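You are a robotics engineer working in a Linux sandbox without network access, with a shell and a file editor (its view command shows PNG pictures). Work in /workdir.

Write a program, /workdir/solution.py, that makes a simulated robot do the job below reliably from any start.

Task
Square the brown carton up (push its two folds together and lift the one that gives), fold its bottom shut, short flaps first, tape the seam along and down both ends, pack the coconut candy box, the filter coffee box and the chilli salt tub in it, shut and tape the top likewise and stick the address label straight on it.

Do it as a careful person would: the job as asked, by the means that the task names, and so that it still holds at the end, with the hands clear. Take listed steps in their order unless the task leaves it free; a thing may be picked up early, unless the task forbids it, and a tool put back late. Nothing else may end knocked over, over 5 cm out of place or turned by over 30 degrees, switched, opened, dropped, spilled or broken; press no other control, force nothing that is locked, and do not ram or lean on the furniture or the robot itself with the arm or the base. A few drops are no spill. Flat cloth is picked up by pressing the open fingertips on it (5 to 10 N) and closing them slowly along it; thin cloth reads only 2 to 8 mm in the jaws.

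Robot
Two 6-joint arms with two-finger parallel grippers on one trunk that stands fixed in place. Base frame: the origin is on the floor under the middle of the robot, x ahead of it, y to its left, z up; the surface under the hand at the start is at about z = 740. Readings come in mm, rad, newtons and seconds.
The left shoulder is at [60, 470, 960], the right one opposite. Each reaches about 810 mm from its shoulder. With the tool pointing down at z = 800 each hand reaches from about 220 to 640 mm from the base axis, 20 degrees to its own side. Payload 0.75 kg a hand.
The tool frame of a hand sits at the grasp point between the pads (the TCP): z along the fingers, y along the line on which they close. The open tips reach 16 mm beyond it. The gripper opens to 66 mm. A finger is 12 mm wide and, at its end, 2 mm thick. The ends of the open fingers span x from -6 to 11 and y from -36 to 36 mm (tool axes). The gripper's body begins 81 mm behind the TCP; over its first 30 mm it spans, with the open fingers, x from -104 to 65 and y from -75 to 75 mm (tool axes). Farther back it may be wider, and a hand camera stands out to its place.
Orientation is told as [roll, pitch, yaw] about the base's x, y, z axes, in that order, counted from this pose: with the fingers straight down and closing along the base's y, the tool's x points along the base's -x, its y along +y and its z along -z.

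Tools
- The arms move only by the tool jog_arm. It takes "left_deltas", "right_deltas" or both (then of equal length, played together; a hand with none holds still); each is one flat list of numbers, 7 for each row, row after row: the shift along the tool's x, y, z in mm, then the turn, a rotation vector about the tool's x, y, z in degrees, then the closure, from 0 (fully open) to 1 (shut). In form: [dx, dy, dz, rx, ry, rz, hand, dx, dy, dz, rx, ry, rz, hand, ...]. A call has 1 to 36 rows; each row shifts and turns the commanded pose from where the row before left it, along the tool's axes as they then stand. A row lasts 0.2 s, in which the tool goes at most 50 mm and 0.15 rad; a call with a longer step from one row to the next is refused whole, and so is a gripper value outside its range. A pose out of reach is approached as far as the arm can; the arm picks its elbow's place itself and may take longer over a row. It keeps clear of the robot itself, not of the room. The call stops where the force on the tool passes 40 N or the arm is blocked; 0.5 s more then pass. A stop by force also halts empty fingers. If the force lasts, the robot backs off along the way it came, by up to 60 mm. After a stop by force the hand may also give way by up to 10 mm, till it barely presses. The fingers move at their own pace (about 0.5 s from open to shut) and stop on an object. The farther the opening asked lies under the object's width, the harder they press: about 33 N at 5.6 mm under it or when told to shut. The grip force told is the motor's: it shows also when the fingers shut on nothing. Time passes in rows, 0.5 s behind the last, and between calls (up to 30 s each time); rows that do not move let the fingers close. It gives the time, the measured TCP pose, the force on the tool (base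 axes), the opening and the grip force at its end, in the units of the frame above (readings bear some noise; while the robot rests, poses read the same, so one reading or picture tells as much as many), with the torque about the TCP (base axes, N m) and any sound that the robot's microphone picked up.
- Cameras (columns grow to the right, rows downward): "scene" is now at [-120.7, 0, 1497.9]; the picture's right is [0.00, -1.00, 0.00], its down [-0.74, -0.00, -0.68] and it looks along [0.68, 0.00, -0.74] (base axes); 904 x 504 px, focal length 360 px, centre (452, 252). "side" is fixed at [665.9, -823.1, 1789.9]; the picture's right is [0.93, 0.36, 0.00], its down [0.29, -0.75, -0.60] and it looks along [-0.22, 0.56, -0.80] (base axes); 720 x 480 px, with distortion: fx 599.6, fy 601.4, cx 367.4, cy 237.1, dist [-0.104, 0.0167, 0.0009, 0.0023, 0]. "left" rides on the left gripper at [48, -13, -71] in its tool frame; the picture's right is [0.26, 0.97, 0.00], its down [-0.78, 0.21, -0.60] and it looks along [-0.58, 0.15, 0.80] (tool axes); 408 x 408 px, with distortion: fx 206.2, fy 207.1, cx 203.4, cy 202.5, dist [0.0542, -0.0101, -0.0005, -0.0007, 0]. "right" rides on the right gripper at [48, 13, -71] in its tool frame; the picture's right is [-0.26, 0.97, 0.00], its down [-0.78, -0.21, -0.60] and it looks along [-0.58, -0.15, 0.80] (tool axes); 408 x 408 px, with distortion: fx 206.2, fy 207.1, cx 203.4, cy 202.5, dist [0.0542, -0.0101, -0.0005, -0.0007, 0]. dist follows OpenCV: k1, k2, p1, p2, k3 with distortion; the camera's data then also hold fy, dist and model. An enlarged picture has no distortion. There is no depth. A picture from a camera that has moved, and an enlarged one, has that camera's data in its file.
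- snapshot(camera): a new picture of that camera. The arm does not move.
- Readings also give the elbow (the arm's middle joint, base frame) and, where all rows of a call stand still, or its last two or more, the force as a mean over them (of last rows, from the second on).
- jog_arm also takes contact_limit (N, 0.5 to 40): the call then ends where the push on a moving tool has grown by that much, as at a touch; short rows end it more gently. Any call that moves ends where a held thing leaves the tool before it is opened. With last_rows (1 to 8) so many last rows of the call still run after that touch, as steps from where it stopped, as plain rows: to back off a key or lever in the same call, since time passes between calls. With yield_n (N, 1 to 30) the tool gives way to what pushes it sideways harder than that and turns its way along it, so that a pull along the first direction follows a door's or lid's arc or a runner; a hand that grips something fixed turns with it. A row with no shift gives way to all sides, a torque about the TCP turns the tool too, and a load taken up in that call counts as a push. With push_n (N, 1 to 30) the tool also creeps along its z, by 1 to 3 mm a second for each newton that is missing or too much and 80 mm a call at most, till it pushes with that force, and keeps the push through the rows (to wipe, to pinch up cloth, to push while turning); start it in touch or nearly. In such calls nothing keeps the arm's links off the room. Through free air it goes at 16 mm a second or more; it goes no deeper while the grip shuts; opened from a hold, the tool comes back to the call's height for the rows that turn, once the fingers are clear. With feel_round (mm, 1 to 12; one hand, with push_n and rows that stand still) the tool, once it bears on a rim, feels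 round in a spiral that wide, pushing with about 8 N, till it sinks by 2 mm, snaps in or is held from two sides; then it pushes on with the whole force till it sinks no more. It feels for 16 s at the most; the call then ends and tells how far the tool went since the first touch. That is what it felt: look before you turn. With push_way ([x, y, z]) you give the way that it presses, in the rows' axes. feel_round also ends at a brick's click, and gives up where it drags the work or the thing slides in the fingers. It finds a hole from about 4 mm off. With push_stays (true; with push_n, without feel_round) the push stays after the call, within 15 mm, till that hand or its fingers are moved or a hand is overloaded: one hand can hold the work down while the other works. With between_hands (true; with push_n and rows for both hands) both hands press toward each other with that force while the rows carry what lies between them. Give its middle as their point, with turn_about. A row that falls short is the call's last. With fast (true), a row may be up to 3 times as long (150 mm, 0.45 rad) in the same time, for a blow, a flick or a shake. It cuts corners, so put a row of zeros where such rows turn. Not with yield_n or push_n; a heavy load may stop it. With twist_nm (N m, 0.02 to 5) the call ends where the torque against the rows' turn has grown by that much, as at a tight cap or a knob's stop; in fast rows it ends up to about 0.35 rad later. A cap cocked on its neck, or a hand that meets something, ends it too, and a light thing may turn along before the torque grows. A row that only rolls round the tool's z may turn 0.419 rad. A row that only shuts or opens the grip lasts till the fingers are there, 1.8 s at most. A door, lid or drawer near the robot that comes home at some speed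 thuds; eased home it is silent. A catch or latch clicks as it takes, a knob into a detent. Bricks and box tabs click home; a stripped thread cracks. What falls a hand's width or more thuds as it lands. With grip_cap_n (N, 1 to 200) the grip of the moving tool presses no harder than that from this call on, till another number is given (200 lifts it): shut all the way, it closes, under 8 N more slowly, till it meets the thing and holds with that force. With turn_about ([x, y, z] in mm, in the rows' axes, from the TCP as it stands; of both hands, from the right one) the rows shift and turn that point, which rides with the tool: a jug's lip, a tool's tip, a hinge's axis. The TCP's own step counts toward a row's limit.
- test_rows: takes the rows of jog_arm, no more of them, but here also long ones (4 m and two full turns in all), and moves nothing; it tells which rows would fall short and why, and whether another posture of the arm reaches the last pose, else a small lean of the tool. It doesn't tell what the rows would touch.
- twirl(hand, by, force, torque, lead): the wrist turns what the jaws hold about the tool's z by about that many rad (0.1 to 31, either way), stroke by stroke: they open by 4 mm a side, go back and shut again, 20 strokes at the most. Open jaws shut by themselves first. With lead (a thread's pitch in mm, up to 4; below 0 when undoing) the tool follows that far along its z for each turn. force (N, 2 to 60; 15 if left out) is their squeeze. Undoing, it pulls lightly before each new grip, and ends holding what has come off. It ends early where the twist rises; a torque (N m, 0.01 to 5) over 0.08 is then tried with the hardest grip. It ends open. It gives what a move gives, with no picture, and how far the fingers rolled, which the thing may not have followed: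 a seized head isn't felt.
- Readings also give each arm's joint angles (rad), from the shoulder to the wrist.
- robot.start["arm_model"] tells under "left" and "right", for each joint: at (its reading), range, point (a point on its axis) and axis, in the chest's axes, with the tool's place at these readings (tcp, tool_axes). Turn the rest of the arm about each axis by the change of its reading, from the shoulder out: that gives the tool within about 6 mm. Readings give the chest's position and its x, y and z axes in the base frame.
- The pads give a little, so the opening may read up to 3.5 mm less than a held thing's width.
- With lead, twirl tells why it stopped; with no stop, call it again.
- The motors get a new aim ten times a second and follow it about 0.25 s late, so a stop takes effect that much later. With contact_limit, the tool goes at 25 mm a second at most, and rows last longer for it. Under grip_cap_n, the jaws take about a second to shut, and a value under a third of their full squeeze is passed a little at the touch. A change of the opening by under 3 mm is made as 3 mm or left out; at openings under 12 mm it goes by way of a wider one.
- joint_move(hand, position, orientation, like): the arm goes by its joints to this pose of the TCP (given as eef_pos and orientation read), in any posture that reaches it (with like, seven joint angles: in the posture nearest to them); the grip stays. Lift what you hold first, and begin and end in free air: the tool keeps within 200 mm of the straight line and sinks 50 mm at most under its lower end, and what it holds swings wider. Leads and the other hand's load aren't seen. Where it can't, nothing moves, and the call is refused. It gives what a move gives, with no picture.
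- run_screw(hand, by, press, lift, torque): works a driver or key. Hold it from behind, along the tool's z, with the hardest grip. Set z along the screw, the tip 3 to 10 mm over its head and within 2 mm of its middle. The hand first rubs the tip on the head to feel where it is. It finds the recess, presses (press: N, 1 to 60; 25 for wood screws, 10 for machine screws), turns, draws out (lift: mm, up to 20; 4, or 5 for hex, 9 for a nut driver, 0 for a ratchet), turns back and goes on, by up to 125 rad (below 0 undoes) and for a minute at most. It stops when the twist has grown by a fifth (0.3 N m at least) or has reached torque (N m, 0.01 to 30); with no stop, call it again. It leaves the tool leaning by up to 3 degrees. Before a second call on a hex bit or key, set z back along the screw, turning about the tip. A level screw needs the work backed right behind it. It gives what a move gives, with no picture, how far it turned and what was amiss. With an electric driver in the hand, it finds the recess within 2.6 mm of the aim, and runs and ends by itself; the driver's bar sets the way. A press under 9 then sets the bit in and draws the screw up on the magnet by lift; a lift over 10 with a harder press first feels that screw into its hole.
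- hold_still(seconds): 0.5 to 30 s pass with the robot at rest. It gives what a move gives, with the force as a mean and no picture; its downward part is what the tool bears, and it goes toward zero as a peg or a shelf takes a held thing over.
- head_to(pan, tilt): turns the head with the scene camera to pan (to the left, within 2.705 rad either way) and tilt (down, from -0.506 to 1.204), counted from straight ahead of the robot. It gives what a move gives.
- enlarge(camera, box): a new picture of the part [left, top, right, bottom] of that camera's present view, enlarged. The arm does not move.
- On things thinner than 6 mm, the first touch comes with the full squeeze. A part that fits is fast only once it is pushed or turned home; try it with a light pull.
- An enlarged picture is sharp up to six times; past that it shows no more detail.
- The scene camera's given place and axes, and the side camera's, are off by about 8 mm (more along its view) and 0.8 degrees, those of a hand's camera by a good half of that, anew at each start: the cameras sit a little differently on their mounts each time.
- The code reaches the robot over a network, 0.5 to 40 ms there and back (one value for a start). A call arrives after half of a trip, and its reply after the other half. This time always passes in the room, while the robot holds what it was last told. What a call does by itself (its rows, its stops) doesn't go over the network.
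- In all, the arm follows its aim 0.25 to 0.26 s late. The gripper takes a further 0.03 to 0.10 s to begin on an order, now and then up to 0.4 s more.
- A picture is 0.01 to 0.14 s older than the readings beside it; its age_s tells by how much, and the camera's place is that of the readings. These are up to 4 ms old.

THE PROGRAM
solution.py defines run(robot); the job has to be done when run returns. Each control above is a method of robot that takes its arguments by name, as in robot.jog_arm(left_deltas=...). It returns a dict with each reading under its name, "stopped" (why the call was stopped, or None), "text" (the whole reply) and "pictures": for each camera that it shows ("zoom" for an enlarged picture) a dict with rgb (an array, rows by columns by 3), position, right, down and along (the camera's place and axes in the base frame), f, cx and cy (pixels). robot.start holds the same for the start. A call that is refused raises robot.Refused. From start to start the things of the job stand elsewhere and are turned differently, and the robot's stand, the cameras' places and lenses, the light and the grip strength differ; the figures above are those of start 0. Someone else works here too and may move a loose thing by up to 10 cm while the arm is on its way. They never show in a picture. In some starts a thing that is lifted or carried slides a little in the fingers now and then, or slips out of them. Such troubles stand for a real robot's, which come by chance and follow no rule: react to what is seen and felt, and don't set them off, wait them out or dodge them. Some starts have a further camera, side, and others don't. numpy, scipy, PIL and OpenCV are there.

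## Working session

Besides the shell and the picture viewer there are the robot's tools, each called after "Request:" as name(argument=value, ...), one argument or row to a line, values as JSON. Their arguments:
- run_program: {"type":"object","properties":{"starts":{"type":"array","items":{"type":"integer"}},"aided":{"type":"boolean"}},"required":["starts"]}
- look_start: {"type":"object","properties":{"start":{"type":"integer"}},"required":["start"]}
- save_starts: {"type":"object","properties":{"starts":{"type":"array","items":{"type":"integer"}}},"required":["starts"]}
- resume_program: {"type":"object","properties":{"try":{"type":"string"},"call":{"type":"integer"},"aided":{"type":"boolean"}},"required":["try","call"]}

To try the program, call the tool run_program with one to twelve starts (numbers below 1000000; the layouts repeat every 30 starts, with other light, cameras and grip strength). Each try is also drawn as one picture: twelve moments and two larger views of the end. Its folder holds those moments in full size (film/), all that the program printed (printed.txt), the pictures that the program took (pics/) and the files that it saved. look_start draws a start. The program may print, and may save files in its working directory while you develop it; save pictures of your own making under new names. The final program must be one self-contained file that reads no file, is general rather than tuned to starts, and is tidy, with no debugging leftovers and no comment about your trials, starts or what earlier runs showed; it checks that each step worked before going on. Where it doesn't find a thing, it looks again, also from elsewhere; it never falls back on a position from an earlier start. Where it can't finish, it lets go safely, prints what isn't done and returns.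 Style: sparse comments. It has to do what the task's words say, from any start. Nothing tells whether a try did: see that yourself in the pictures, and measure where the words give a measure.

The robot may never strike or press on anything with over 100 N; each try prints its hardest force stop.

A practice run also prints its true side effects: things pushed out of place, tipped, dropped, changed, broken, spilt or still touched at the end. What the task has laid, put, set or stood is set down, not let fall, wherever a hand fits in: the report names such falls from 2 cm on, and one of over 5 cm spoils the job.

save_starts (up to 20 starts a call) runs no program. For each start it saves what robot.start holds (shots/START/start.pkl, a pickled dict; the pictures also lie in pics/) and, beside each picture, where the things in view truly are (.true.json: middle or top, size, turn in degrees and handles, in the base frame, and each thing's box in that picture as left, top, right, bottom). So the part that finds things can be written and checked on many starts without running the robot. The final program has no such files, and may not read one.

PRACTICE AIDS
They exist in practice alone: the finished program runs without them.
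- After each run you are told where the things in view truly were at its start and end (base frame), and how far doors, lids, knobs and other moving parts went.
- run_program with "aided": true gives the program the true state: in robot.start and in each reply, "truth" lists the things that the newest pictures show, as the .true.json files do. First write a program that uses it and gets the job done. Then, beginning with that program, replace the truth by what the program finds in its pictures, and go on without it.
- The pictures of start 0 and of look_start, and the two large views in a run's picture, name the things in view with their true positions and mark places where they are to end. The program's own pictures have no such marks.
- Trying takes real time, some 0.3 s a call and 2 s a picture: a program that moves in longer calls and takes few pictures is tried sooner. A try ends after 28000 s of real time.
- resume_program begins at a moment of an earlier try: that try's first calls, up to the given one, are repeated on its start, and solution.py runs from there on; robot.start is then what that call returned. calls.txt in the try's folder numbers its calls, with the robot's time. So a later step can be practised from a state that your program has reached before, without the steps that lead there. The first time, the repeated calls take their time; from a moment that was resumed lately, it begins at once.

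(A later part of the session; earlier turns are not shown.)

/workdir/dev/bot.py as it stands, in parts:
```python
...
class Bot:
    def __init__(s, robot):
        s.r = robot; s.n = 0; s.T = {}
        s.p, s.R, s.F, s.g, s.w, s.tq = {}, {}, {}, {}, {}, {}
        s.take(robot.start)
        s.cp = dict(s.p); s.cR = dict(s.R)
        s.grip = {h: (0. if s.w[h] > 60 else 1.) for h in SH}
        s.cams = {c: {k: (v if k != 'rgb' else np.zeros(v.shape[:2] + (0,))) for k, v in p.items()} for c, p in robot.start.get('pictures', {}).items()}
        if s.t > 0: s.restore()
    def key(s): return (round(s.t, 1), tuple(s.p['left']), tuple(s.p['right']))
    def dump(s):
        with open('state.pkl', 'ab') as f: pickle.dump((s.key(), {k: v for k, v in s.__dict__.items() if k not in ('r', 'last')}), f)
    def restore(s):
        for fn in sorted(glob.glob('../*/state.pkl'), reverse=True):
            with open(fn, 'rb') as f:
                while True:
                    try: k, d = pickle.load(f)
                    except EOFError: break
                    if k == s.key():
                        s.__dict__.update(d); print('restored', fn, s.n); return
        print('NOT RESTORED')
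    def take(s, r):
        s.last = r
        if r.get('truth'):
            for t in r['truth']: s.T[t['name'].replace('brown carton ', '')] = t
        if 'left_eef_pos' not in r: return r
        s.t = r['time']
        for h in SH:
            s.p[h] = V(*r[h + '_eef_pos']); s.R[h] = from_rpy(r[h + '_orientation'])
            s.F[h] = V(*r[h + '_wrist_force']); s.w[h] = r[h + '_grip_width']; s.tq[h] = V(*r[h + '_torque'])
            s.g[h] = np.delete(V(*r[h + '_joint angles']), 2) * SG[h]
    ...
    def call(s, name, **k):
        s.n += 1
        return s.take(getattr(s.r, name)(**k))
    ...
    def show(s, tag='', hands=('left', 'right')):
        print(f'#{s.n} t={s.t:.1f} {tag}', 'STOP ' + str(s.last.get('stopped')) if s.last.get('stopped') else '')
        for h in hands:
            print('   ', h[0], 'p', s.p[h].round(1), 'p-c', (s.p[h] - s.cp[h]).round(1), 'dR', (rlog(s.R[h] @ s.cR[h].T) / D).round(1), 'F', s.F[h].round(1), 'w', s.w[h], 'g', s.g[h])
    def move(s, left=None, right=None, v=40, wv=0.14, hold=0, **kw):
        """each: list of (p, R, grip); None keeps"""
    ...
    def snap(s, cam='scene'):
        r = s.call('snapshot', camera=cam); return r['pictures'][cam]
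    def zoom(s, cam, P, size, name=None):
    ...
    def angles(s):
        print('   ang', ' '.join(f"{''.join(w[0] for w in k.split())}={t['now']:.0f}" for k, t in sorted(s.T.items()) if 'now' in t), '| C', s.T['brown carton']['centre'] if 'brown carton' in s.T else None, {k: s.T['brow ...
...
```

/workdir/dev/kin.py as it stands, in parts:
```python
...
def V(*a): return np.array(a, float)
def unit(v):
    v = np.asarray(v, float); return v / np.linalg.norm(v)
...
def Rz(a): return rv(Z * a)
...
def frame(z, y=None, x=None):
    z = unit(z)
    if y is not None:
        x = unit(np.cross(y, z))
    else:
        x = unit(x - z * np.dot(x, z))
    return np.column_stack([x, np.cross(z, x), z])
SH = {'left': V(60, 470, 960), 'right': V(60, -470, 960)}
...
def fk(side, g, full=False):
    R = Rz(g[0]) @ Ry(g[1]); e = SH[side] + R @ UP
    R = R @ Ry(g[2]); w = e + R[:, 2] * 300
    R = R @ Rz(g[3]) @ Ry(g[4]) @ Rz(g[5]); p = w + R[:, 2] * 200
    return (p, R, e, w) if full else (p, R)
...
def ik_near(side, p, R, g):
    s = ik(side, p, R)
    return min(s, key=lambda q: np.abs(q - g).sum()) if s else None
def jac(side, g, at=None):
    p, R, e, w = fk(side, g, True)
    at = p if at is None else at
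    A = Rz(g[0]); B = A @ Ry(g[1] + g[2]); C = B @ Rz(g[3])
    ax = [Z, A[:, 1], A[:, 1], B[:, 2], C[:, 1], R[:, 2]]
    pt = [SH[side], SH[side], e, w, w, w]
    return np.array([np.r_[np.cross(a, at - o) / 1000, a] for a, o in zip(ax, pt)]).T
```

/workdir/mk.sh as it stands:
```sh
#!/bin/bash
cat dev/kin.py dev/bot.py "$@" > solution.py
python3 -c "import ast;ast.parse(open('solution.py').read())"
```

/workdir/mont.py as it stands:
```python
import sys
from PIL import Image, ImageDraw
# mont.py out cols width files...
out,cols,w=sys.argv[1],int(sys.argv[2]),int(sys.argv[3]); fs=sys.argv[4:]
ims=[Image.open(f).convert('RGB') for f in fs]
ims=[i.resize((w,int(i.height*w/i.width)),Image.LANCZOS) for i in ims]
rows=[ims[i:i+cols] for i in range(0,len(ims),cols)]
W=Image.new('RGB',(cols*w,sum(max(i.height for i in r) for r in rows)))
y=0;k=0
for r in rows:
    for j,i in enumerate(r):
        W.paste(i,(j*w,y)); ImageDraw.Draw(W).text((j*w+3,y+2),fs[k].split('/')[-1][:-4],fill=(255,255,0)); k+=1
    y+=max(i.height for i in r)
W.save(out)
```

View /workdir/v/a.png

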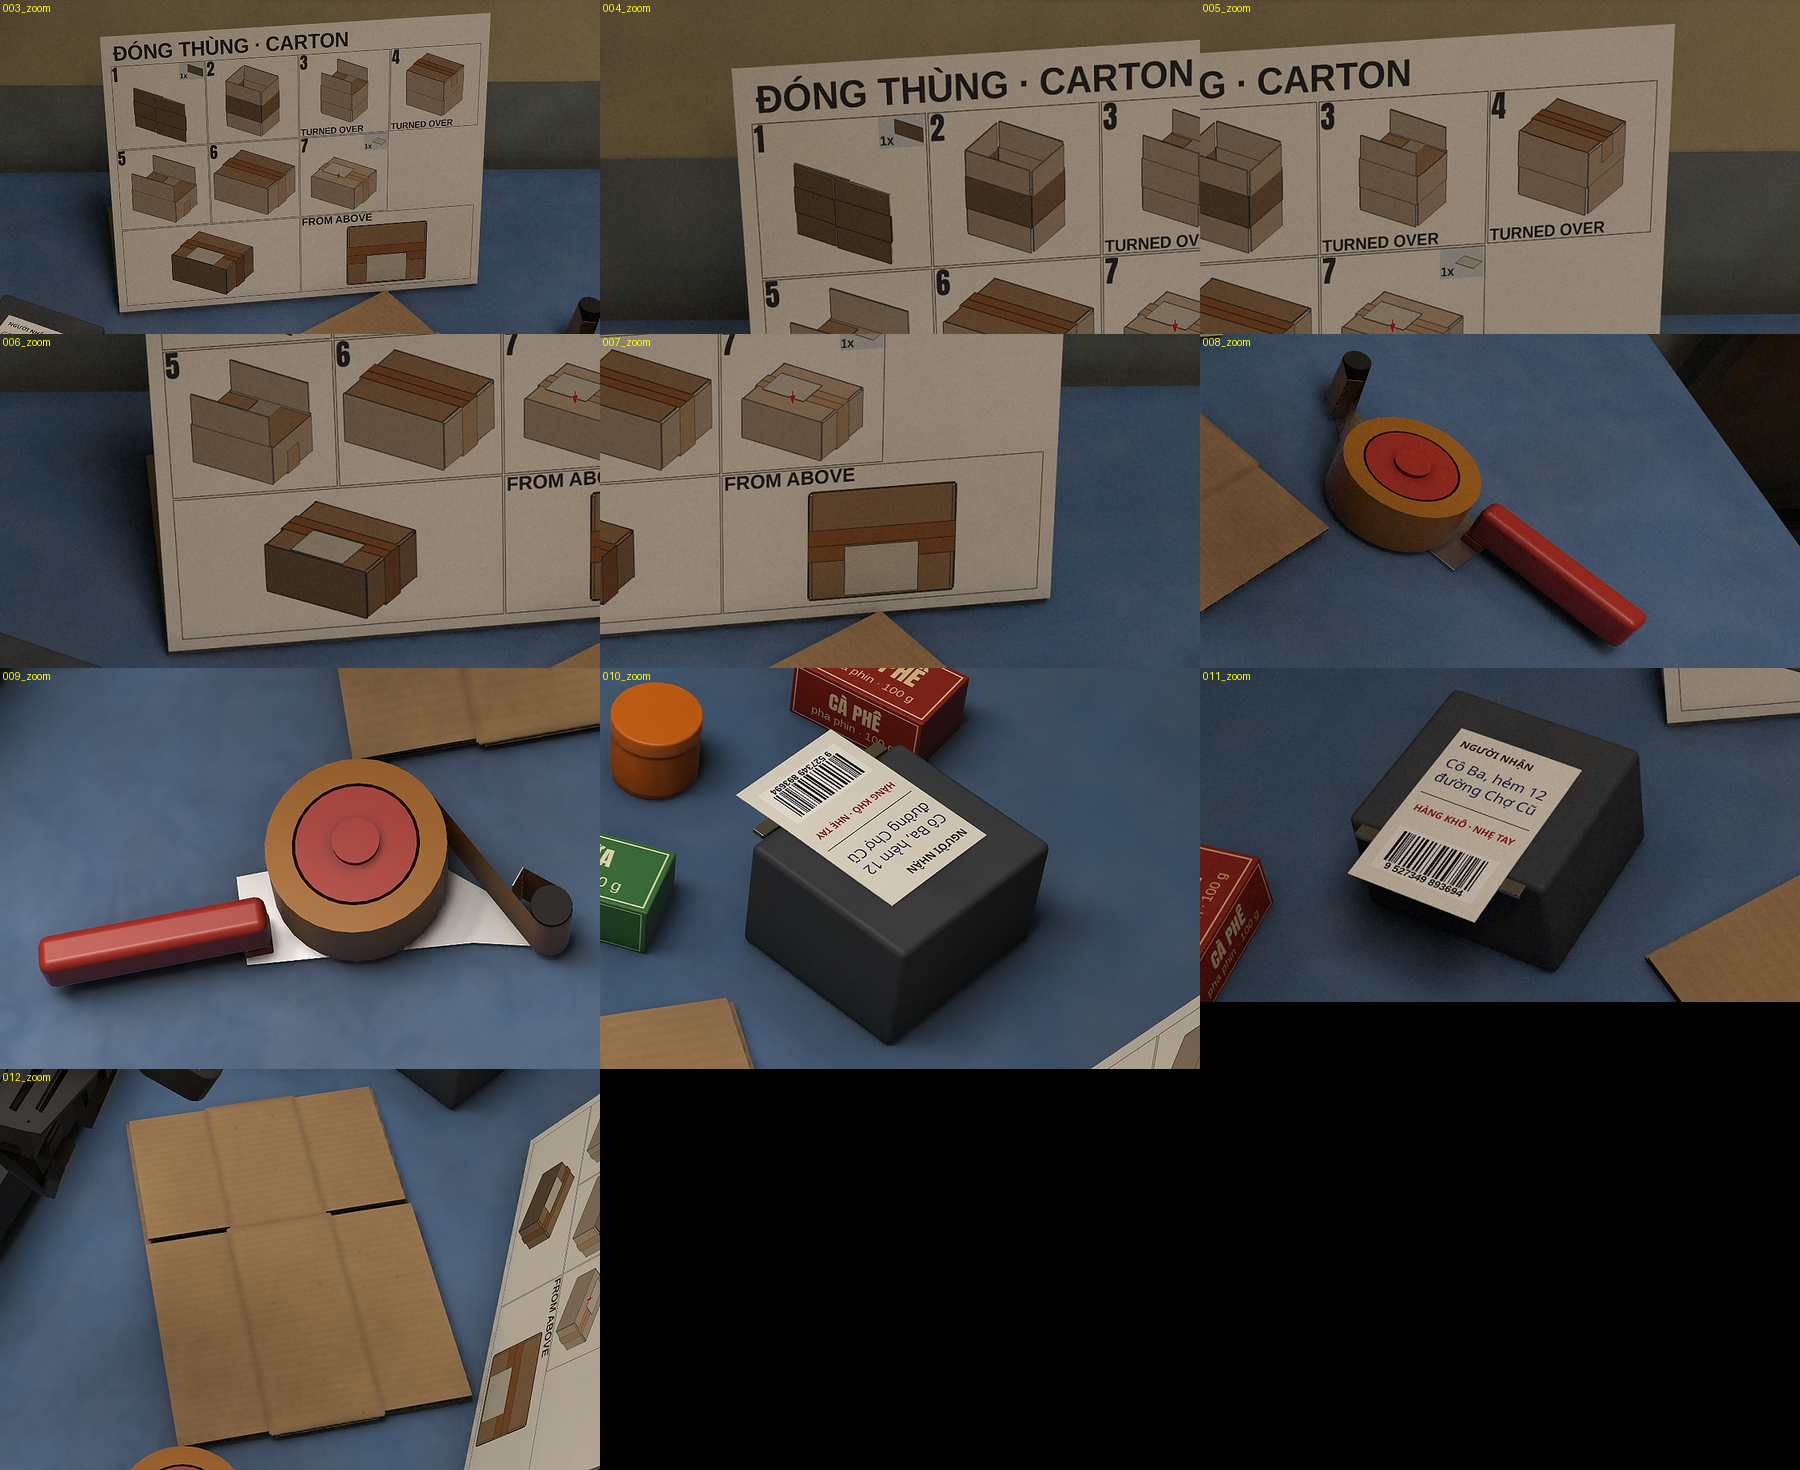

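```bash
cd /workdir; cat > fitk.py <<'E'
import sys,pickle,glob
exec(open('dev/kin.py').read())
A=[];B=[]
for fn in glob.glob('runs/*/state.pkl'):
    f=open(fn,'rb')
    while True:
        try:k,d=pickle.load(f)
        except EOFError:break
        for h in SH:
            g=ik_near(h,d['p'][h],d['R'][h],d['g'][h]); q=ik_near(h,d['cp'][h],d['cR'][h],g) if g is not None else None
            if q is None or abs(g[4])<.3: continue
            t=jac(h,g).T@np.r_[d['F'][h],d['tq'][h]]
            A.append(g-q);B.append(t)
A=np.array(A);B=np.array(B);print(len(A))
for j in range(6):
    m=np.abs(A[:,j])>1e-5
    c=np.polyfit(A[m,j],B[m,j],1);print(j,c,'res',np.std(np.polyval(c,A[m,j])-B[m,j]),'rng deg',np.percentile(A[m,j],[5,25,50,75,95])/D, np.percentile(B[m,j],[5,25,50,75,95]))
E
python3 fitk.py
```

```text
52
0 [-17.72  -0.25] res 0.47290307904635137 rng deg [-0.93 -0.19  0.01  0.03  0.06] [-0.95 -0.53 -0.21  0.07  0.54]
1 [34.83 -1.91] res 3.1932425168345504 rng deg [-1.76 -1.38 -0.5  -0.03  0.87] [-6.46 -5.8  -2.93  0.22  2.95]
2 [-2.84 -0.36] res 2.785614893456578 rng deg [-0.68 -0.59 -0.36 -0.04  1.56] [-4.58 -2.01 -1.31  1.77  4.52]
3 [ 2.23 -0.17] res 0.4595362857441931 rng deg [-0.26 -0.06  0.11  0.45  1.65] [-0.59 -0.31 -0.25  0.03  0.38]
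4 [-1.66  0.48] res 1.0464334488296627 rng deg [-0.47  0.15  0.4   0.6   0.79] [-1.33  0.01  0.5   1.19  2.05]
5 [ 0.05 -0.04] res 0.07059917217536821 rng deg [-0.91 -0.37 -0.25 -0.11  0.08] [-0.14 -0.08 -0.04 -0.01  0.1 ]
```

```bash
cd /workdir; head -20 runs/011_start14/calls.txt | cut -c1-150; cat start0/pics/000_scene.json; python3 - <<'E'
import pickle
d=pickle.load(open('shots/14/start.pkl','rb'))
print(d.keys()); print(d['text'][:1500])
E
```

```text
1 3.0 s jog_arm
2 5.1 s jog_arm
3 7.0 s jog_arm
4 7.1 s snapshot
5 9.0 s jog_arm
6 9.0 s snapshot
7 10.6 s jog_arm
8 10.6 s snapshot
9 12.3 s jog_arm
10 12.3 s snapshot
11 13.5 s jog_arm
12 13.5 s snapshot
13 15.0 s jog_arm
14 15.0 s snapshot
15 16.9 s jog_arm
16 16.9 s snapshot
17 16.9 s enlarge
18 18.3 s jog_arm
19 18.4 s snapshot
20 19.5 s jog_arm
{"position": [-120.7, 0.0, 1497.9], "right": [0.0006, -1.0, 0.0], "down": [-0.737, -0.0004, -0.6759], "along": [0.6759, 0.0004, -0.737], "f": 359.7, "cx": 452.0, "cy": 252.0, "age_s": 0.04}dict_keys(['stopped', 'text', 'time', 'left_eef_pos', 'left_orientation', 'left_wrist_force', 'left_torque', 'left_grip_width', 'left_grip_force', 'left_joint angles', 'left_elbow', 'right_eef_pos', 'right_orientation', 'right_wrist_force', 'right_torque', 'right_grip_width', 'right_grip_force', 'right_joint angles', 'right_elbow', 'chest position', 'chest axes', 'head pan, tilt', 'pictures', 'arm_model'])
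time: 0.0
left_eef_pos: [311.3, 168.4, 1062.9]
left_orientation: [0.016, 0.014, -0.002]
left_wrist_force: [1.2, -0.4, 0.3]
left_torque: [0.01, 0.02, 0.01]
left_grip_width: 66.0
left_grip_force: 0.0
left_joint angles: [0.876, 0.127, 0.0, 1.401, 0.002, 1.634, 0.873]
left_elbow: [122.1, 394.9, 1250.1]
right_eef_pos: [336.7, -104.3, 1026.3]
right_orientation: [-0.017, 0.014, 0.005]
right_wrist_force: [-0.4, 0.1, 0.1]
right_torque: [-0.04, 0.03, 0.0]
right_grip_width: 66.0
right_grip_force: 0.1
right_joint angles: [0.923, 0.367, 0.0, 1.18, 0.002, 1.618, 0.918]
right_elbow: [158.9, -340.0, 1218.9]
chest position: [0.0, -0.1, 960.0]
chest axes: [[1.0, 0.0004, 0.0], [-0.0004, 1.0, 0.0], [0.0, 0.0, 1.0]]
head pan, tilt: [0.45, 0.805]
```

```bash
cd /workdir; python3 - <<'E'
s=open('dev/bot.py').read()
s=s.replace("s.r = robot; s.n = 0; s.T = {}","s.r = robot; s.n = 0; s.T = {}; s.done = []")
s=s.replace("""    def restore(s):
        for fn in sorted(glob.glob('../*/state.pkl'), reverse=True):
            with open(fn, 'rb') as f:
                while True:
                    try: k, d = pickle.load(f)
                    except EOFError: break
                    if k == s.key():
                        s.__dict__.update(d); print('restored', fn, s.n); return
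        print('NOT RESTORED')
""","""    def restore(s):
        me = s.key()
        for fn in sorted(glob.glob('../*/state.pkl'), reverse=True):
            hit = None
            with open(fn, 'rb') as f:
                while True:
                    try: k, d = pickle.load(f)
                    except EOFError: break
                    if abs(k[0] - me[0]) < .25 and np.abs(V(*k[1], *k[2]) - V(*me[1], *me[2])).max() < .7: hit = d
            if hit:
                s.__dict__.update(hit); print('restored', fn, s.n, s.done); return
        print('NOT RESTORED'); raise SystemExit
    def stages(s, *fs):
        for f in fs:
            if f.__name__ in s.done: continue
            f(s); s.done.append(f.__name__); s.call('hold_still', seconds=.5); s.dump()
            print('MARK', f.__name__, 'call', s.n, 't', s.t)
""")
s+='''
KJ=V(100,440,375,20,68,17)
TIP=V(3,0,16)
def at(P,R,grip=1,off=TIP): return (V(*P)-R@off,R,grip)
def loaded(b,h,w,F,off=TIP):
    p,R=w[:2]; q=ik_near(h,p,R,b.g[h])
    q=q+jac(h,q,p+R@off).T@np.r_[F,0,0,0]/KJ
    return fk(h,q)+(w[2],)
def look(b,name=None,P=None,size=420,cams=('scene','side')):
    for c in cams:
        if c in b.cams:
            if name: b.zoom(c,P,size,name+c[1])
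            else: b.snap(c)
    b.angles()
'''
open('dev/bot.py','w').write(s)
E
cat > dev/e6.py <<'E'
def square(b):
    C=b.T['brown carton']; a=Rz(C['yaw']*D)@X; n=np.cross(Z,a); O=V(*C['centre'][:2],740)
    def RR(i): return frame(-a*math.cos(i*D)-Z*math.sin(i*D),x=-n)
    RL=frame(a*.55+n*.15-Z*.8,x=-a)
    RL=frame(a*.55+n*.15-Z*.8,x=-n)
    oR=V(3,-33,16); Lp=O-a*112; Rp=O+a*272
    b.move(left=at(Lp-a*14+Z*140,RL),right=at(Rp+a*14+Z*140,RR(76),0,oR))
    b.move(left=at(Lp-a*14-Z*2,RL),right=at(Rp+a*14-Z*2,RR(76),0,oR),v=20)
    b.show('down')
    def go(f,th,i,v=10,r=162,fr=0,left=True):
        e=a*math.cos(th*D)+Z*math.sin(th*D)
        P=O+a*110+Z*1+e*r; d=unit(Lp-P)
        b.move(left=loaded(b,'left',at(Lp+Z,RL),-a*f) if left else None,right=loaded(b,'right',at(P,RR(i),0,oR),d*f-e*fr,oR),v=v,hold=1)
        b.show(f'{f} {th}'); print('    err',b.p['left']+b.R['left']@TIP-Lp,b.p['right']+b.R['right']@oR-P)
        b.snap(); b.angles()
    go(17,0,76); go(17,14,72); look(b,'a0',O+a*110+Z*60)
    go(8,25,62,r=160); go(5,45,55,r=158,v=15); go(4,72,55,r=155,v=15); look(b,'a1',O+a*60+Z*80)
    b.move(left=at(Lp-a*110+Z*130,RL))
    go(0,90,58,r=155,fr=3,left=False,v=15); go(0,110,62,r=155,fr=3,left=False,v=15); go(0,128,66,r=155,fr=3,left=False,v=15); look(b,'a2',O+Z*80)
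    go(0,90,58,r=160,left=False,v=15)
    b.move(right=(b.cp['right']+Z*50+a*50,)); look(b,'a3',O+Z*80)
def run(robot):
    b=Bot(robot); b.stages(square)
E
./mk.sh dev/e6.py
```

```text
(no output)
```

Request:
run_program(
  starts=[14],
  aided=true,
)

```text
start 14: the program ran to its end; ended at 25 s after 31 calls; force stops 0; side effects: none; picture: runs/016_start14/film.png
truly, at the start (base frame, mm): brown carton middle [400.0, -70.0, 742.0], turned -90.0 degrees; coconut candy box middle [340.0, 151.0, 757.0], turned -47.0 degrees; brown carton inside top [355.0, -70.0, 823.0], turned -90.0 degrees; filter coffee box middle [300.0, 336.0, 760.0], turned 100.0 degrees; chilli salt tub middle [428.0, 280.0, 763.0], turned 5.0 degrees; address label middle [505.0, 210.0, 815.0], turned -90.0 degrees; brown carton left bottom flap middle [313.0, -40.0, 748.0], turned to 0.0 degrees (shut 90.0, open 0.0); brown carton front bottom flap middle [309.0, -70.0, 742.0], turned to 0.0 degrees (shut 90.0, open 0.0); brown carton left wall middle [400.0, -40.0, 748.0], turned to 2.0 degrees (shut 90.0, open 0.0); brown carton back bottom flap middle [309.0, -230.0, 751.0], turned to 0.0 degrees (shut 90.0, open 0.0); brown carton back wall middle [400.0, -230.0, 751.0], turned to 178.0 degrees (shut 90.0, open 0.0); brown carton right bottom flap middle [313.0, -260.0, 745.0], turned to -0.0 degrees (shut 90.0, open 0.0); brown carton left top flap middle [487.0, -40.0, 748.0], turned to 0.0 degrees (shut 90.0, open 0.0); brown carton front top flap middle [491.0, -70.0, 742.0], turned to 0.0 degrees (shut 90.0, open 0.0); brown carton right wall middle [400.0, -260.0, 745.0], turned to 2.0 degrees (shut 90.0, open 0.0); brown carton back top flap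 middle [491.0, -230.0, 751.0], turned to 0.0 degrees (shut 90.0, open 0.0)
truly, at the end (base frame, mm): brown carton middle [421.0, 41.0, 742.0], turned -91.0 degrees; coconut candy box middle [331.0, 202.0, 757.0], turned -29.0 degrees; brown carton inside top [376.0, 42.0, 823.0], turned -91.0 degrees; filter coffee box middle [300.0, 336.0, 760.0], turned 100.0 degrees; chilli salt tub middle [428.0, 280.0, 763.0], turned 5.0 degrees; address label middle [506.0, 213.0, 815.0], turned -89.0 degrees; brown carton left wall middle [421.0, 72.0, 751.0], turned to 3.8 degrees (shut 90.0, open 0.0); brown carton left bottom flap middle [334.0, 73.0, 751.0], turned to 0.2 degrees (shut 90.0, open 0.0); label feeder middle [532.0, 213.0, 777.0], turned -89.0 degrees; brown carton front bottom flap middle [329.0, 42.0, 742.0], turned to 0.0 degrees (shut 90.0, open 0.0); brown carton left top flap middle [508.0, 70.0, 751.0], turned to -0.1 degrees (shut 90.0, open 0.0); brown carton front top flap middle [512.0, 40.0, 742.0], turned to 0.2 degrees (shut 90.0, open 0.0); brown carton right wall middle [418.0, -149.0, 747.0], turned to 3.8 degrees (shut 90.0, open 0.0); brown carton back wall middle [419.0, -118.0, 756.0], turned to 176.2 degrees (shut 90.0, open 0.0); brown carton right bottom flap middle [331.0, -148.0, 747.0], turned to 0.1 degrees (shut 90.0, open 0.0); brown carton back bottom flap middle [327.0, -117.0, 756.0], turned to 0.3 degrees (shut 90.0, open 0.0)
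truly, parts that move: brown carton left bottom flap turns from 90 (shut) to 0 (open) degrees: 0 at the start, 0 to 0.2 on the way, 0.2 at the end; brown carton front bottom flap turns from 90 (shut) to 0 (open) degrees: 0 at the start, 0 to 0 on the way, 0 at the end; brown carton left wall turns from 90 (shut) to 0 (open) degrees: 2 at the start, 2 to 22.9 on the way, 3.8 at the end; brown carton back bottom flap turns from 90 (shut) to 0 (open) degrees: 0 at the start, 0 to 0.3 on the way, 0.3 at the end; brown carton back wall turns from 90 (shut) to 0 (open) degrees: 178 at the start, 157.2 to 178 on the way, 176.2 at the end; brown carton right bottom flap turns from 90 (shut) to 0 (open) degrees: -0 at the start, -0 to 0.1 on the way, 0.1 at the end; brown carton left top flap turns from 90 (shut) to 0 (open) degrees: 0 at the start, -0.1 to 2.1 on the way, -0.1 at the end; brown carton front top flap turns from 90 (shut) to 0 (open) degrees: 0 at the start, 0 to 0.2 on the way, 0.2 at the end
 [-0.4 -1.6 -5.1] w 66.0 g [ 0.41  0.21  1.95  0.78  0.89 -0.07]
    err [23.59 18.62  6.36] [-7.83  4.34 -7.23]
   ang bbf=0 btf=0 bw=178 fbf=0 ftf=0 lbf=0 ltf=0 lw=2 rbf=-0 rtf=-0 rw=2 | C [409.0, -44.0, 798.0] {'yaw': -92.0, 'tilt': 31}
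   ang bbf=0 btf=0 bw=178 fbf=0 ftf=0 lbf=0 ltf=0 lw=2 rbf=-0 rtf=-0 rw=2 | C [410.0, -44.0, 798.0] {'yaw': -92.0, 'tilt': 31}
#18 t=16.4 0 90 
    l p [398.9 159.1 879. ] p-c [-1.6 -2.1 -4.4] dR [-0.1  0.4 -0.3] F [ 6.3 -6.4 -4. ] w 0.0 g [-0.57  0.27  1.99 -0.84  0.56  0.04]
    r p [ 400.8 -164.8  923.6] p-c [-1.6 -2.5 -0.5] dR [ 0.4  0.2 -0.1] F [-7.4 -5.6 -0.8] w 66.0 g [0.53 0.25 1.81 0.63 0.89 0.16]
    err [ -1.77 107.86 125.61] [-2.27 -4.42 -3.38]
   ang bbf=0 btf=0 bw=178 fbf=0 ftf=0 lbf=0 ltf=0 lw=2 rbf=-0 rtf=-0 rw=2 | C [408.0, -6.0, 802.0] {'yaw': -90.0, 'tilt': 33}
#20 t=18.0 0 110 
    l p [398.8 159.3 879. ] p-c [-1.7 -1.9 -4.4] dR [-0.1  0.5 -0.3] F [ 7.3 -5.1 -4. ] w 0.0 g [-0.57  0.27  1.99 -0.84  0.56  0.04]
    r p [ 403.9 -113.1  913.7] p-c [-0.  -3.8  1. ] dR [ 0.2  0.2 -0.2] F [-7.4 -7.5 -0.1] w 66.0 g [0.66 0.37 1.64 0.49 0.89 0.39]
    err [ -1.89 108.06 125.62] [ 0.84 -8.11 -2.29]
   ang bbf=0 btf=0 bw=178 fbf=-0 ftf=0 lbf=0 ltf=0 lw=2 rbf=-0 rtf=-0 rw=2 | C [412.0, 37.0, 804.0] {'yaw': -88.0, 'tilt': 34}
#22 t=19.6 0 128 
    l p [399.1 159.7 878.7] p-c [-1.4 -1.5 -4.7] dR [-0.1  0.5 -0.2] F [ 5.6 -4.5 -4.1] w 0.0 g [-0.57  0.27  1.99 -0.84  0.56  0.04]
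    r p [426. -87. 909.] p-c [ 20.5 -20.5  21.6] dR [ 1.1 -1.2 -2.1] F [-13.9 -27.3  18.6] w 66.0 g [0.7  0.47 1.47 0.37 0.93 0.55]
    err [ -1.57 108.46 125.32] [ 22.85 -25.94  17.73]
   ang bbf=0 btf=0 bw=158 fbf=-0 ftf=0 lbf=0 ltf=2 lw=23 rbf=-0 rtf=-0 rw=23 | C [426.0, 51.0, 790.0] {'yaw': -88.0, 'tilt': 26}
   ang bbf=0 btf=0 bw=157 fbf=-0 ftf=0 lbf=0 ltf=2 lw=23 rbf=-0 rtf=-0 rw=23 | C [426.0, 51.0, 790.0] {'yaw': -88.0, 'tilt': 26}
#26 t=22.3 0 90 
    l p [399.  159.9 878.8] p-c [-1.5 -1.3 -4.6] dR [-0.1  0.5 -0.2] F [ 5.3 -4.2 -3.3] w 0.0 g [-0.57  0.27  2.   -0.84  0.56  0.04]
    r p [ 401.9 -159.4  926.2] p-c [-1.1  1.1 -5.9] dR [-0.3  0.7  0. ] F [ 8.   5.8 -1.7] w 66.0 g [0.54 0.26 1.79 0.62 0.9  0.19]
    err [ -1.67 108.66 125.42] [-1.47  0.92 -5.71]
   ang bbf=0 btf=0 bw=169 fbf=-0 ftf=0 lbf=0 ltf=2 lw=11 rbf=-0 rtf=-0 rw=11 | C [421.0, 50.0, 782.0] {'yaw': -91.0, 'tilt': 22}
   ang bbf=0 btf=0 bw=176 fbf=0 ftf=0 lbf=0 ltf=-0 lw=4 rbf=0 rtf=-0 rw=4 | C [421.0, 41.0, 742.0] {'yaw': -91.0, 'tilt': 0}
MARK square call 31 t 24.8
```

```bash
cd /workdir; head -32 runs/016_start14/printed.txt; python3 mont.py v/a.png 2 700 runs/016_start14/a[01]*.png
```

```text
#2 t=4.1 down 
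    l p [402.5  61.8 759.8] p-c [ 2.  -3.4  8.4] dR [-0.7 -0.2 -0.1] F [-4.7  4.1  8.5] w 0.0 g [-0.76  0.69  1.76 -1.19  0.34  0.27]
    r p [ 405.4 -322.7  766.4] p-c [2.4 5.2 4.9] dR [ 1.  -0.1  0.1] F [1.2 0.5 3.6] w 66.0 g [ 0.27  0.45  2.07  0.46  0.59 -0.11]
#3 t=5.8 17 0 
    l p [420.6  69.6 759.9] p-c [-0.5 -9.4 14.1] dR [-1.2 -0.4 -0.7] F [-8.3  7.9 15.3] w 0.0 g [-0.73  0.7   1.72 -1.06  0.33  0.17]
    r p [ 399.7 -297.7  768.1] p-c [  3.4 -15.7  -1.7] dR [-0.3  0.2 -1.5] F [ -0.5 -10.1   1.3] w 66.0 g [ 0.32  0.45  2.07  0.53  0.59 -0.07]
    err [20.55 18.61  6.33] [-5.22 17.73  2.12]
   ang bbf=0 btf=0 bw=178 fbf=0 ftf=0 lbf=0 ltf=0 lw=2 rbf=-0 rtf=-0 rw=2 | C [405.0, -57.0, 742.0] {'yaw': -92.0, 'tilt': 0}
#5 t=7.6 17 14 
    l p [422.5  71.2 759.9] p-c [ 1.4 -7.8 14.1] dR [-1.1 -0.5 -0.6] F [-7.8  8.4 14.9] w 0.0 g [-0.73  0.7   1.72 -1.05  0.33  0.17]
    r p [ 402.5 -296.   805.2] p-c [  7.1 -19.2  -6.6] dR [-1.  -0.1 -1.6] F [  7.7 -10.7  -4.7] w 66.0 g [ 0.29  0.36  2.07  0.59  0.68 -0.11]
    err [22.49 20.23  6.32] [-2.51 16.51 -1.82]
   ang bbf=0 btf=0 bw=178 fbf=0 ftf=0 lbf=0 ltf=0 lw=2 rbf=-0 rtf=-0 rw=2 | C [408.0, -55.0, 752.0] {'yaw': -92.0, 'tilt': 5}
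   ang bbf=0 btf=0 bw=178 fbf=0 ftf=0 lbf=0 ltf=0 lw=2 rbf=-0 rtf=-0 rw=2 | C [408.0, -55.0, 752.0] {'yaw': -92.0, 'tilt': 5}
#9 t=9.7 8 25 
    l p [423.5  70.3 759.9] p-c [13.1  6.2  9.6] dR [-0.8 -0.6  1.3] F [-4.  10.4 14. ] w 0.0 g [-0.73  0.71  1.72 -1.09  0.33  0.18]
    r p [ 402.7 -293.9  838.1] p-c [ 3.  -6.3 -3.8] dR [-0.1  0.3 -1.1] F [ 7.2 -2.9 -3.6] w 66.0 g [ 0.22  0.3   2.08  0.76  0.79 -0.3 ]
    err [23.54 19.12  6.45] [-1.45 10.68 -0.84]
   ang bbf=0 btf=0 bw=178 fbf=0 ftf=0 lbf=0 ltf=0 lw=2 rbf=-0 rtf=-0 rw=2 | C [409.0, -55.0, 762.0] {'yaw': -92.0, 'tilt': 11}
#11 t=11.3 5 45 
    l p [423.5  69.8 759.9] p-c [16.7 10.5  8.1] dR [-0.4 -0.7  1.7] F [-3.4 11.9 10.1] w 0.0 g [-0.73  0.71  1.72 -1.09  0.33  0.18]
    r p [ 397.4 -267.2  880.5] p-c [-3.  -2.5 -6.5] dR [-0.   0.8 -0.3] F [-0.2 -3.3 -6.2] w 66.0 g [ 0.24  0.23  2.06  0.84  0.89 -0.3 ]
    err [23.58 18.62  6.45] [-6.46  7.41 -4.57]
   ang bbf=0 btf=0 bw=178 fbf=0 ftf=0 lbf=0 ltf=0 lw=2 rbf=-0 rtf=-0 rw=2 | C [409.0, -52.0, 779.0] {'yaw': -92.0, 'tilt': 20}
#13 t=13.0 4 72 
    l p [423.5  69.8 759.8] p-c [18.  12.1  7.5] dR [-0.3 -0.7  2.1] F [-2.6 10.7 13. ] w 0.0 g [-0.73  0.71  1.72 -1.08  0.33  0.17]
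    r p [ 396.1 -206.4  913.5] p-c [-3.7 -2.9 -8. ] dR [ 0.4  1.  -0.4] F [-0.4 -1.6 -5.1] w 66.0 g [ 0.41  0.21  1.95  0.78  0.89 -0.07]
    err [23.59 18.62  6.36] [-7.83  4.34 -7.23]
   ang bbf=0 btf=0 bw=178 fbf=0 ftf=0 lbf=0 ltf=0 lw=2 rbf=-0 rtf=-0 rw=2 | C [409.0, -44.0, 798.0] {'yaw': -92.0, 'tilt': 31}
   ang bbf=0 btf=0 bw=178 fbf=0 ftf=0 lbf=0 ltf=0 lw=2 rbf=-0 rtf=-0 rw=2 | C [410.0, -44.0, 798.0] {'yaw': -92.0, 'tilt': 31}
#18 t=16.4 0 90 
    l p [398.9 159.1 879. ] p-c [-1.6 -2.1 -4.4] dR [-0.1  0.4 -0.3] F [ 6.3 -6.4 -4. ] w 0.0 g [-0.57  0.27  1.99 -0.84  0.56  0.04]
```

View /workdir/v/a.png

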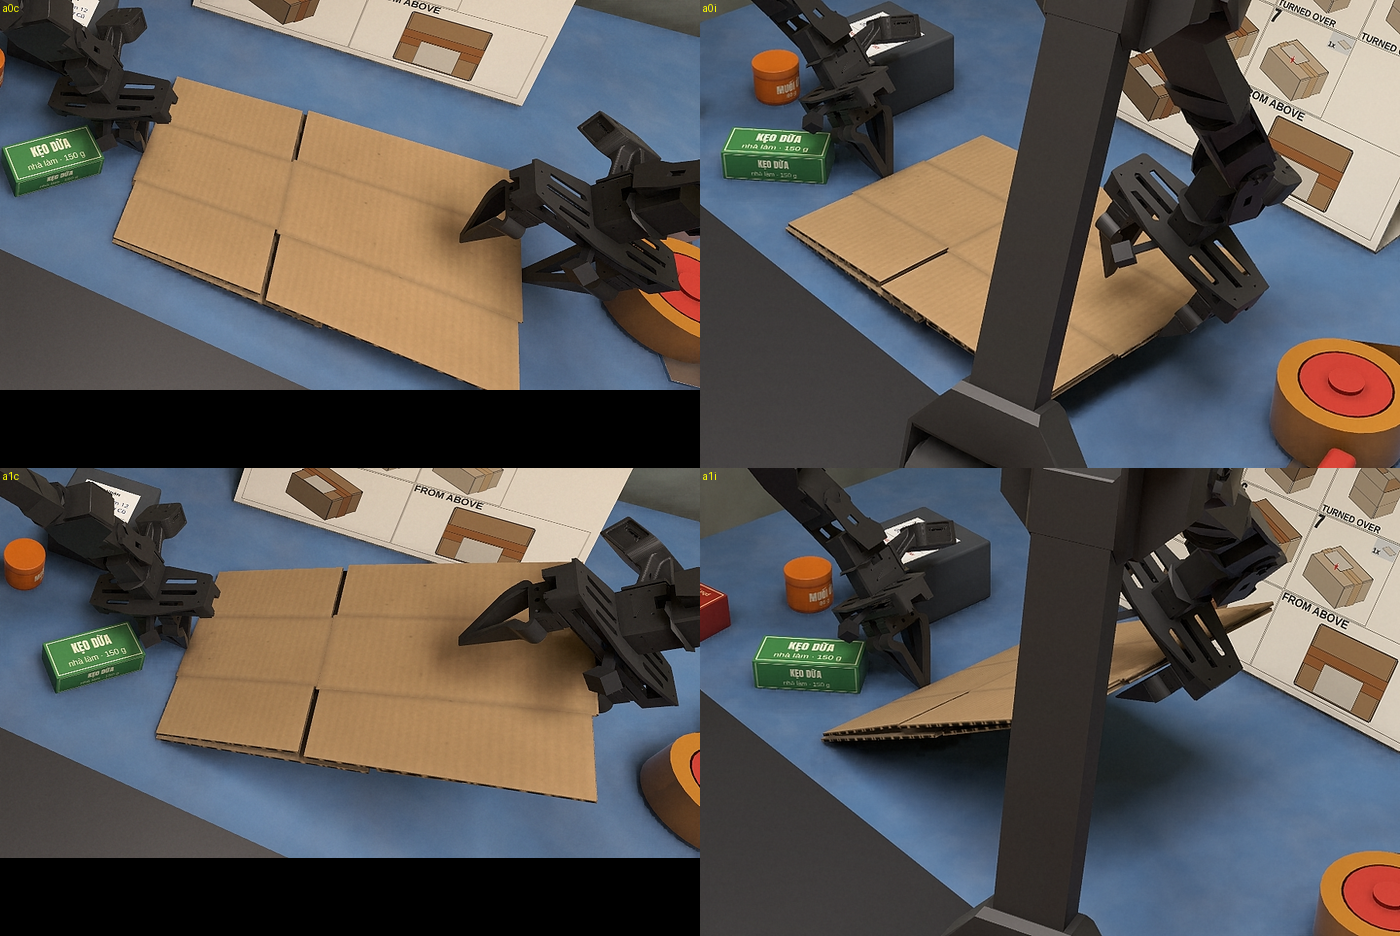

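```bash
cd /workdir; cat > dev/e6.py <<'E'
def square(b):
    C=b.T['brown carton']; a=Rz(C['yaw']*D)@X; n=np.cross(Z,a); O=V(*C['centre'][:2],740)
    def RR(i): return frame(-a*math.cos(i*D)-Z*math.sin(i*D),x=-n)
    RL=frame(a*.62+n*.15-Z*.75,x=-n)
    oR=V(3,-33,16); Lp=O-a*112; Rp=O+a*272
    b.move(left=at(Lp-a*14+Z*140,RL),right=at(Rp+a*14+Z*140,RR(76),0,oR))
    b.move(left=at(Lp-a*14-Z*2,RL),right=at(Rp+a*14-Z*2,RR(76),0,oR),v=20)
    b.show('down')
    def go(f,th,i,v=10,r=162,fr=0,left=True):
        e=a*math.cos(th*D)+Z*math.sin(th*D)
        P=O+a*110+Z*1+e*r; d=unit(Lp-P)
        b.move(left=loaded(b,'left',at(Lp+Z,RL),a*f) if left else None,right=loaded(b,'right',at(P,RR(i),0,oR),d*f-e*fr,oR),v=v,hold=1)
        b.show(f'{f} {th}'); print('    err',b.p['left']+b.R['left']@TIP-Lp,b.p['right']+b.R['right']@oR-P)
        b.snap(); b.angles()
    go(17,0,76); go(17,14,72)
    for f in (22,26,30):
        if b.T['left wall']['now']<10: go(f,14,72)
    look(b,'a0',O+a*110+Z*60)
    go(14,25,62,r=160); go(10,45,55,r=158,v=15); go(8,60,55,r=158,v=15)
    go(0,40,55,r=190); go(0,30,55,r=190)
    go(8,45,55,r=158,v=15); go(8,60,55,r=158,v=15); go(8,75,55,r=158,v=15);  go(8,88,55,r=158,v=15);look(b,'a1',O+a*60+Z*80)
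    go(0,70,55,r=190); go(0,50,55,r=200)
def run(robot):
    b=Bot(robot); b.stages(square)
E
./mk.sh dev/e6.py
```

```text
(no output)
```

Request:
run_program(
  starts=[14],
  aided=true,
)

```text
start 14: the program ran to its end; ended at 32 s after 39 calls; force stops 0; side effects: parcel left is still touched; picture: runs/017_start14/film.png
truly, at the start (base frame, mm): brown carton middle [400.0, -70.0, 742.0], turned -90.0 degrees; coconut candy box middle [340.0, 151.0, 757.0], turned -47.0 degrees; brown carton inside top [355.0, -70.0, 823.0], turned -90.0 degrees; filter coffee box middle [300.0, 336.0, 760.0], turned 100.0 degrees; chilli salt tub middle [428.0, 280.0, 763.0], turned 5.0 degrees; address label middle [505.0, 210.0, 815.0], turned -90.0 degrees; brown carton left bottom flap middle [313.0, -40.0, 748.0], turned to 0.0 degrees (shut 90.0, open 0.0); brown carton front bottom flap middle [309.0, -70.0, 742.0], turned to 0.0 degrees (shut 90.0, open 0.0); brown carton left wall middle [400.0, -40.0, 748.0], turned to 2.0 degrees (shut 90.0, open 0.0); brown carton back bottom flap middle [309.0, -230.0, 751.0], turned to 0.0 degrees (shut 90.0, open 0.0); brown carton back wall middle [400.0, -230.0, 751.0], turned to 178.0 degrees (shut 90.0, open 0.0); brown carton right bottom flap middle [313.0, -260.0, 745.0], turned to -0.0 degrees (shut 90.0, open 0.0); brown carton left top flap middle [487.0, -40.0, 748.0], turned to 0.0 degrees (shut 90.0, open 0.0); brown carton front top flap middle [491.0, -70.0, 742.0], turned to 0.0 degrees (shut 90.0, open 0.0); brown carton right wall middle [400.0, -260.0, 745.0], turned to 2.0 degrees (shut 90.0, open 0.0); brown carton back top flap middle [491.0, -230.0, 751.0], turned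 to 0.0 degrees (shut 90.0, open 0.0)
truly, at the end (base frame, mm): brown carton middle [400.0, -87.0, 742.0], turned -83.0 degrees; coconut candy box middle [318.0, 134.0, 757.0], turned -62.0 degrees; brown carton inside top [355.0, -92.0, 823.0], turned -83.0 degrees; filter coffee box middle [300.0, 336.0, 760.0], turned 100.0 degrees; chilli salt tub middle [428.0, 280.0, 763.0], turned 5.0 degrees; address label middle [505.0, 210.0, 815.0], turned -90.0 degrees; brown carton left wall middle [396.0, -57.0, 748.0], turned to 2.0 degrees (shut 90.0, open 0.0); brown carton left bottom flap middle [309.0, -67.0, 748.0], turned to 0.1 degrees (shut 90.0, open 0.0); brown carton left top flap middle [483.0, -46.0, 748.0], turned to 0.1 degrees (shut 90.0, open 0.0); brown carton front bottom flap middle [309.0, -97.0, 742.0], turned to 0.1 degrees (shut 90.0, open 0.0); brown carton front top flap middle [490.0, -76.0, 742.0], turned to 0.0 degrees (shut 90.0, open 0.0); brown carton back wall middle [418.0, -245.0, 751.0], turned to 178.0 degrees (shut 90.0, open 0.0); brown carton right wall middle [422.0, -276.0, 745.0], turned to 2.0 degrees (shut 90.0, open 0.0); brown carton back bottom flap middle [328.0, -256.0, 751.0], turned to 0.1 degrees (shut 90.0, open 0.0); brown carton right bottom flap middle [335.0, -286.0, 745.0], turned to 0.2 degrees (shut 90.0, open 0.0); brown carton right top flap middle [509.0, -265.0, 745.0], turned to 0.0 degrees (shut 90.0, open 0.0)
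truly, parts that move: brown carton left bottom flap turns from 90 (shut) to 0 (open) degrees: 0 at the start, 0 to 0.1 on the way, 0.1 at the end; brown carton front bottom flap turns from 90 (shut) to 0 (open) degrees: 0 at the start, 0 to 0.1 on the way, 0.1 at the end; brown carton left wall turns from 90 (shut) to 0 (open) degrees: 2 at the start, 2 to 2.1 on the way, 2 at the end; brown carton back bottom flap turns from 90 (shut) to 0 (open) degrees: 0 at the start, 0 to 0.1 on the way, 0.1 at the end; brown carton back wall turns from 90 (shut) to 0 (open) degrees: 178 at the start, 178 to 178 on the way, 178 at the end; brown carton right bottom flap turns from 90 (shut) to 0 (open) degrees: -0 at the start, -0 to 0.2 on the way, 0.2 at the end; brown carton left top flap turns from 90 (shut) to 0 (open) degrees: 0 at the start, 0 to 0.1 on the way, 0.1 at the end; brown carton front top flap turns from 90 (shut) to 0 (open) degrees: 0 at the start, 0 to 0 on the way, 0 at the end
: -83.0, 'tilt': 0}
#27 t=23.6 8 60 
    l p [391.4  38.5 761.7] p-c [ 1.7 -0.8  3.5] dR [ 0.  -0.7 -0.3] F [-0.9  2.   1.8] w 0.0 g [-0.78  0.72  1.76 -1.5   0.37  0.55]
    r p [ 395.3 -229.6  904.3] p-c [-2.3 -2.4 -8.5] dR [-0.7  0.8  0.2] F [-0.4 -1.2 -4.7] w 66.0 g [ 0.34  0.2   2.    0.8   0.91 -0.15]
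    err [ -9.35 -14.1    9.37] [-8.63 12.21 -5.83]
   ang bbf=0 btf=-0 bw=178 fbf=0 ftf=0 lbf=0 ltf=0 lw=2 rbf=0 rtf=0 rw=2 | C [400.0, -88.0, 742.0] {'yaw': -83.0, 'tilt': 0}
#29 t=24.9 8 75 
    l p [391.2  38.5 761.5] p-c [ 1.5 -0.8  3.3] dR [ 0.  -0.6 -0.4] F [-1.2  1.8  2.1] w 0.0 g [-0.78  0.72  1.76 -1.5   0.37  0.55]
    r p [ 393.4 -193.1  922.4] p-c [-3.  -2.8 -5.2] dR [-0.4  0.5  0.2] F [-3.7 -1.9 -3.3] w 66.0 g [ 0.44  0.2   1.92  0.77  0.9  -0.02]
    err [ -9.58 -14.1    9.17] [-10.32  10.59  -3.53]
   ang bbf=0 btf=-0 bw=178 fbf=0 ftf=0 lbf=0 ltf=0 lw=2 rbf=0 rtf=0 rw=2 | C [400.0, -88.0, 742.0] {'yaw': -83.0, 'tilt': 0}
#31 t=26.3 8 88 
    l p [390.8  38.6 761.3] p-c [ 1.1 -0.7  3.1] dR [ 0.  -0.6 -0.4] F [-0.1  0.7  1.8] w 0.0 g [-0.78  0.72  1.76 -1.5   0.37  0.55]
    r p [ 394.1 -159.2  928.8] p-c [-1.5 -3.  -3. ] dR [-0.3  0.1  0.1] F [-5.7 -4.1  0.1] w 66.0 g [0.52 0.24 1.85 0.74 0.88 0.09]
    err [ -9.98 -14.     8.97] [-9.39  8.99 -2.38]
   ang bbf=0 btf=-0 bw=178 fbf=0 ftf=0 lbf=0 ltf=0 lw=2 rbf=0 rtf=0 rw=2 | C [399.0, -88.0, 742.0] {'yaw': -83.0, 'tilt': 0}
   ang bbf=0 btf=-0 bw=178 fbf=0 ftf=0 lbf=0 ltf=0 lw=2 rbf=0 rtf=0 rw=2 | C [399.0, -88.0, 742.0] {'yaw': -83.0, 'tilt': 0}
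#35 t=29.2 0 70 
    l p [391.   39.8 761. ] p-c [ -9.5 -12.6   7.5] dR [-0.6 -0.4 -2.1] F [-3.6 -1.2  4.7] w 0.0 g [-0.78  0.72  1.75 -1.47  0.37  0.54]
    r p [ 402.9 -224.5  946.7] p-c [-0.1  2.6 -4.9] dR [-0.3  0.2  0.3] F [ 8.4  3.6 -1.3] w 66.0 g [ 0.36  0.14  1.9   0.69  0.99 -0.  ]
    err [ -9.82 -12.68   8.57] [-0.11  2.46 -4.78]
   ang bbf=0 btf=-0 bw=178 fbf=0 ftf=0 lbf=0 ltf=0 lw=2 rbf=0 rtf=0 rw=2 | C [399.0, -87.0, 742.0] {'yaw': -83.0, 'tilt': 0}
#37 t=31.4 0 50 
    l p [391.1  39.9 761.1] p-c [ -9.4 -12.5   7.6] dR [-0.6 -0.5 -2.2] F [-3.7 -2.1  4.6] w 0.0 g [-0.78  0.72  1.75 -1.46  0.37  0.54]
    r p [ 403.6 -287.7  922.9] p-c [ 0.6  3.  -3.3] dR [-0.3  0.1  0.4] F [ 6.6  2.7 -1.4] w 66.0 g [ 0.2   0.13  2.01  0.72  1.01 -0.21]
    err [ -9.72 -12.56   8.66] [ 0.66  2.83 -3.25]
   ang bbf=0 btf=-0 bw=178 fbf=0 ftf=0 lbf=0 ltf=0 lw=2 rbf=0 rtf=0 rw=2 | C [400.0, -87.0, 742.0] {'yaw': -83.0, 'tilt': 0}
MARK square call 39 t 32.4
```

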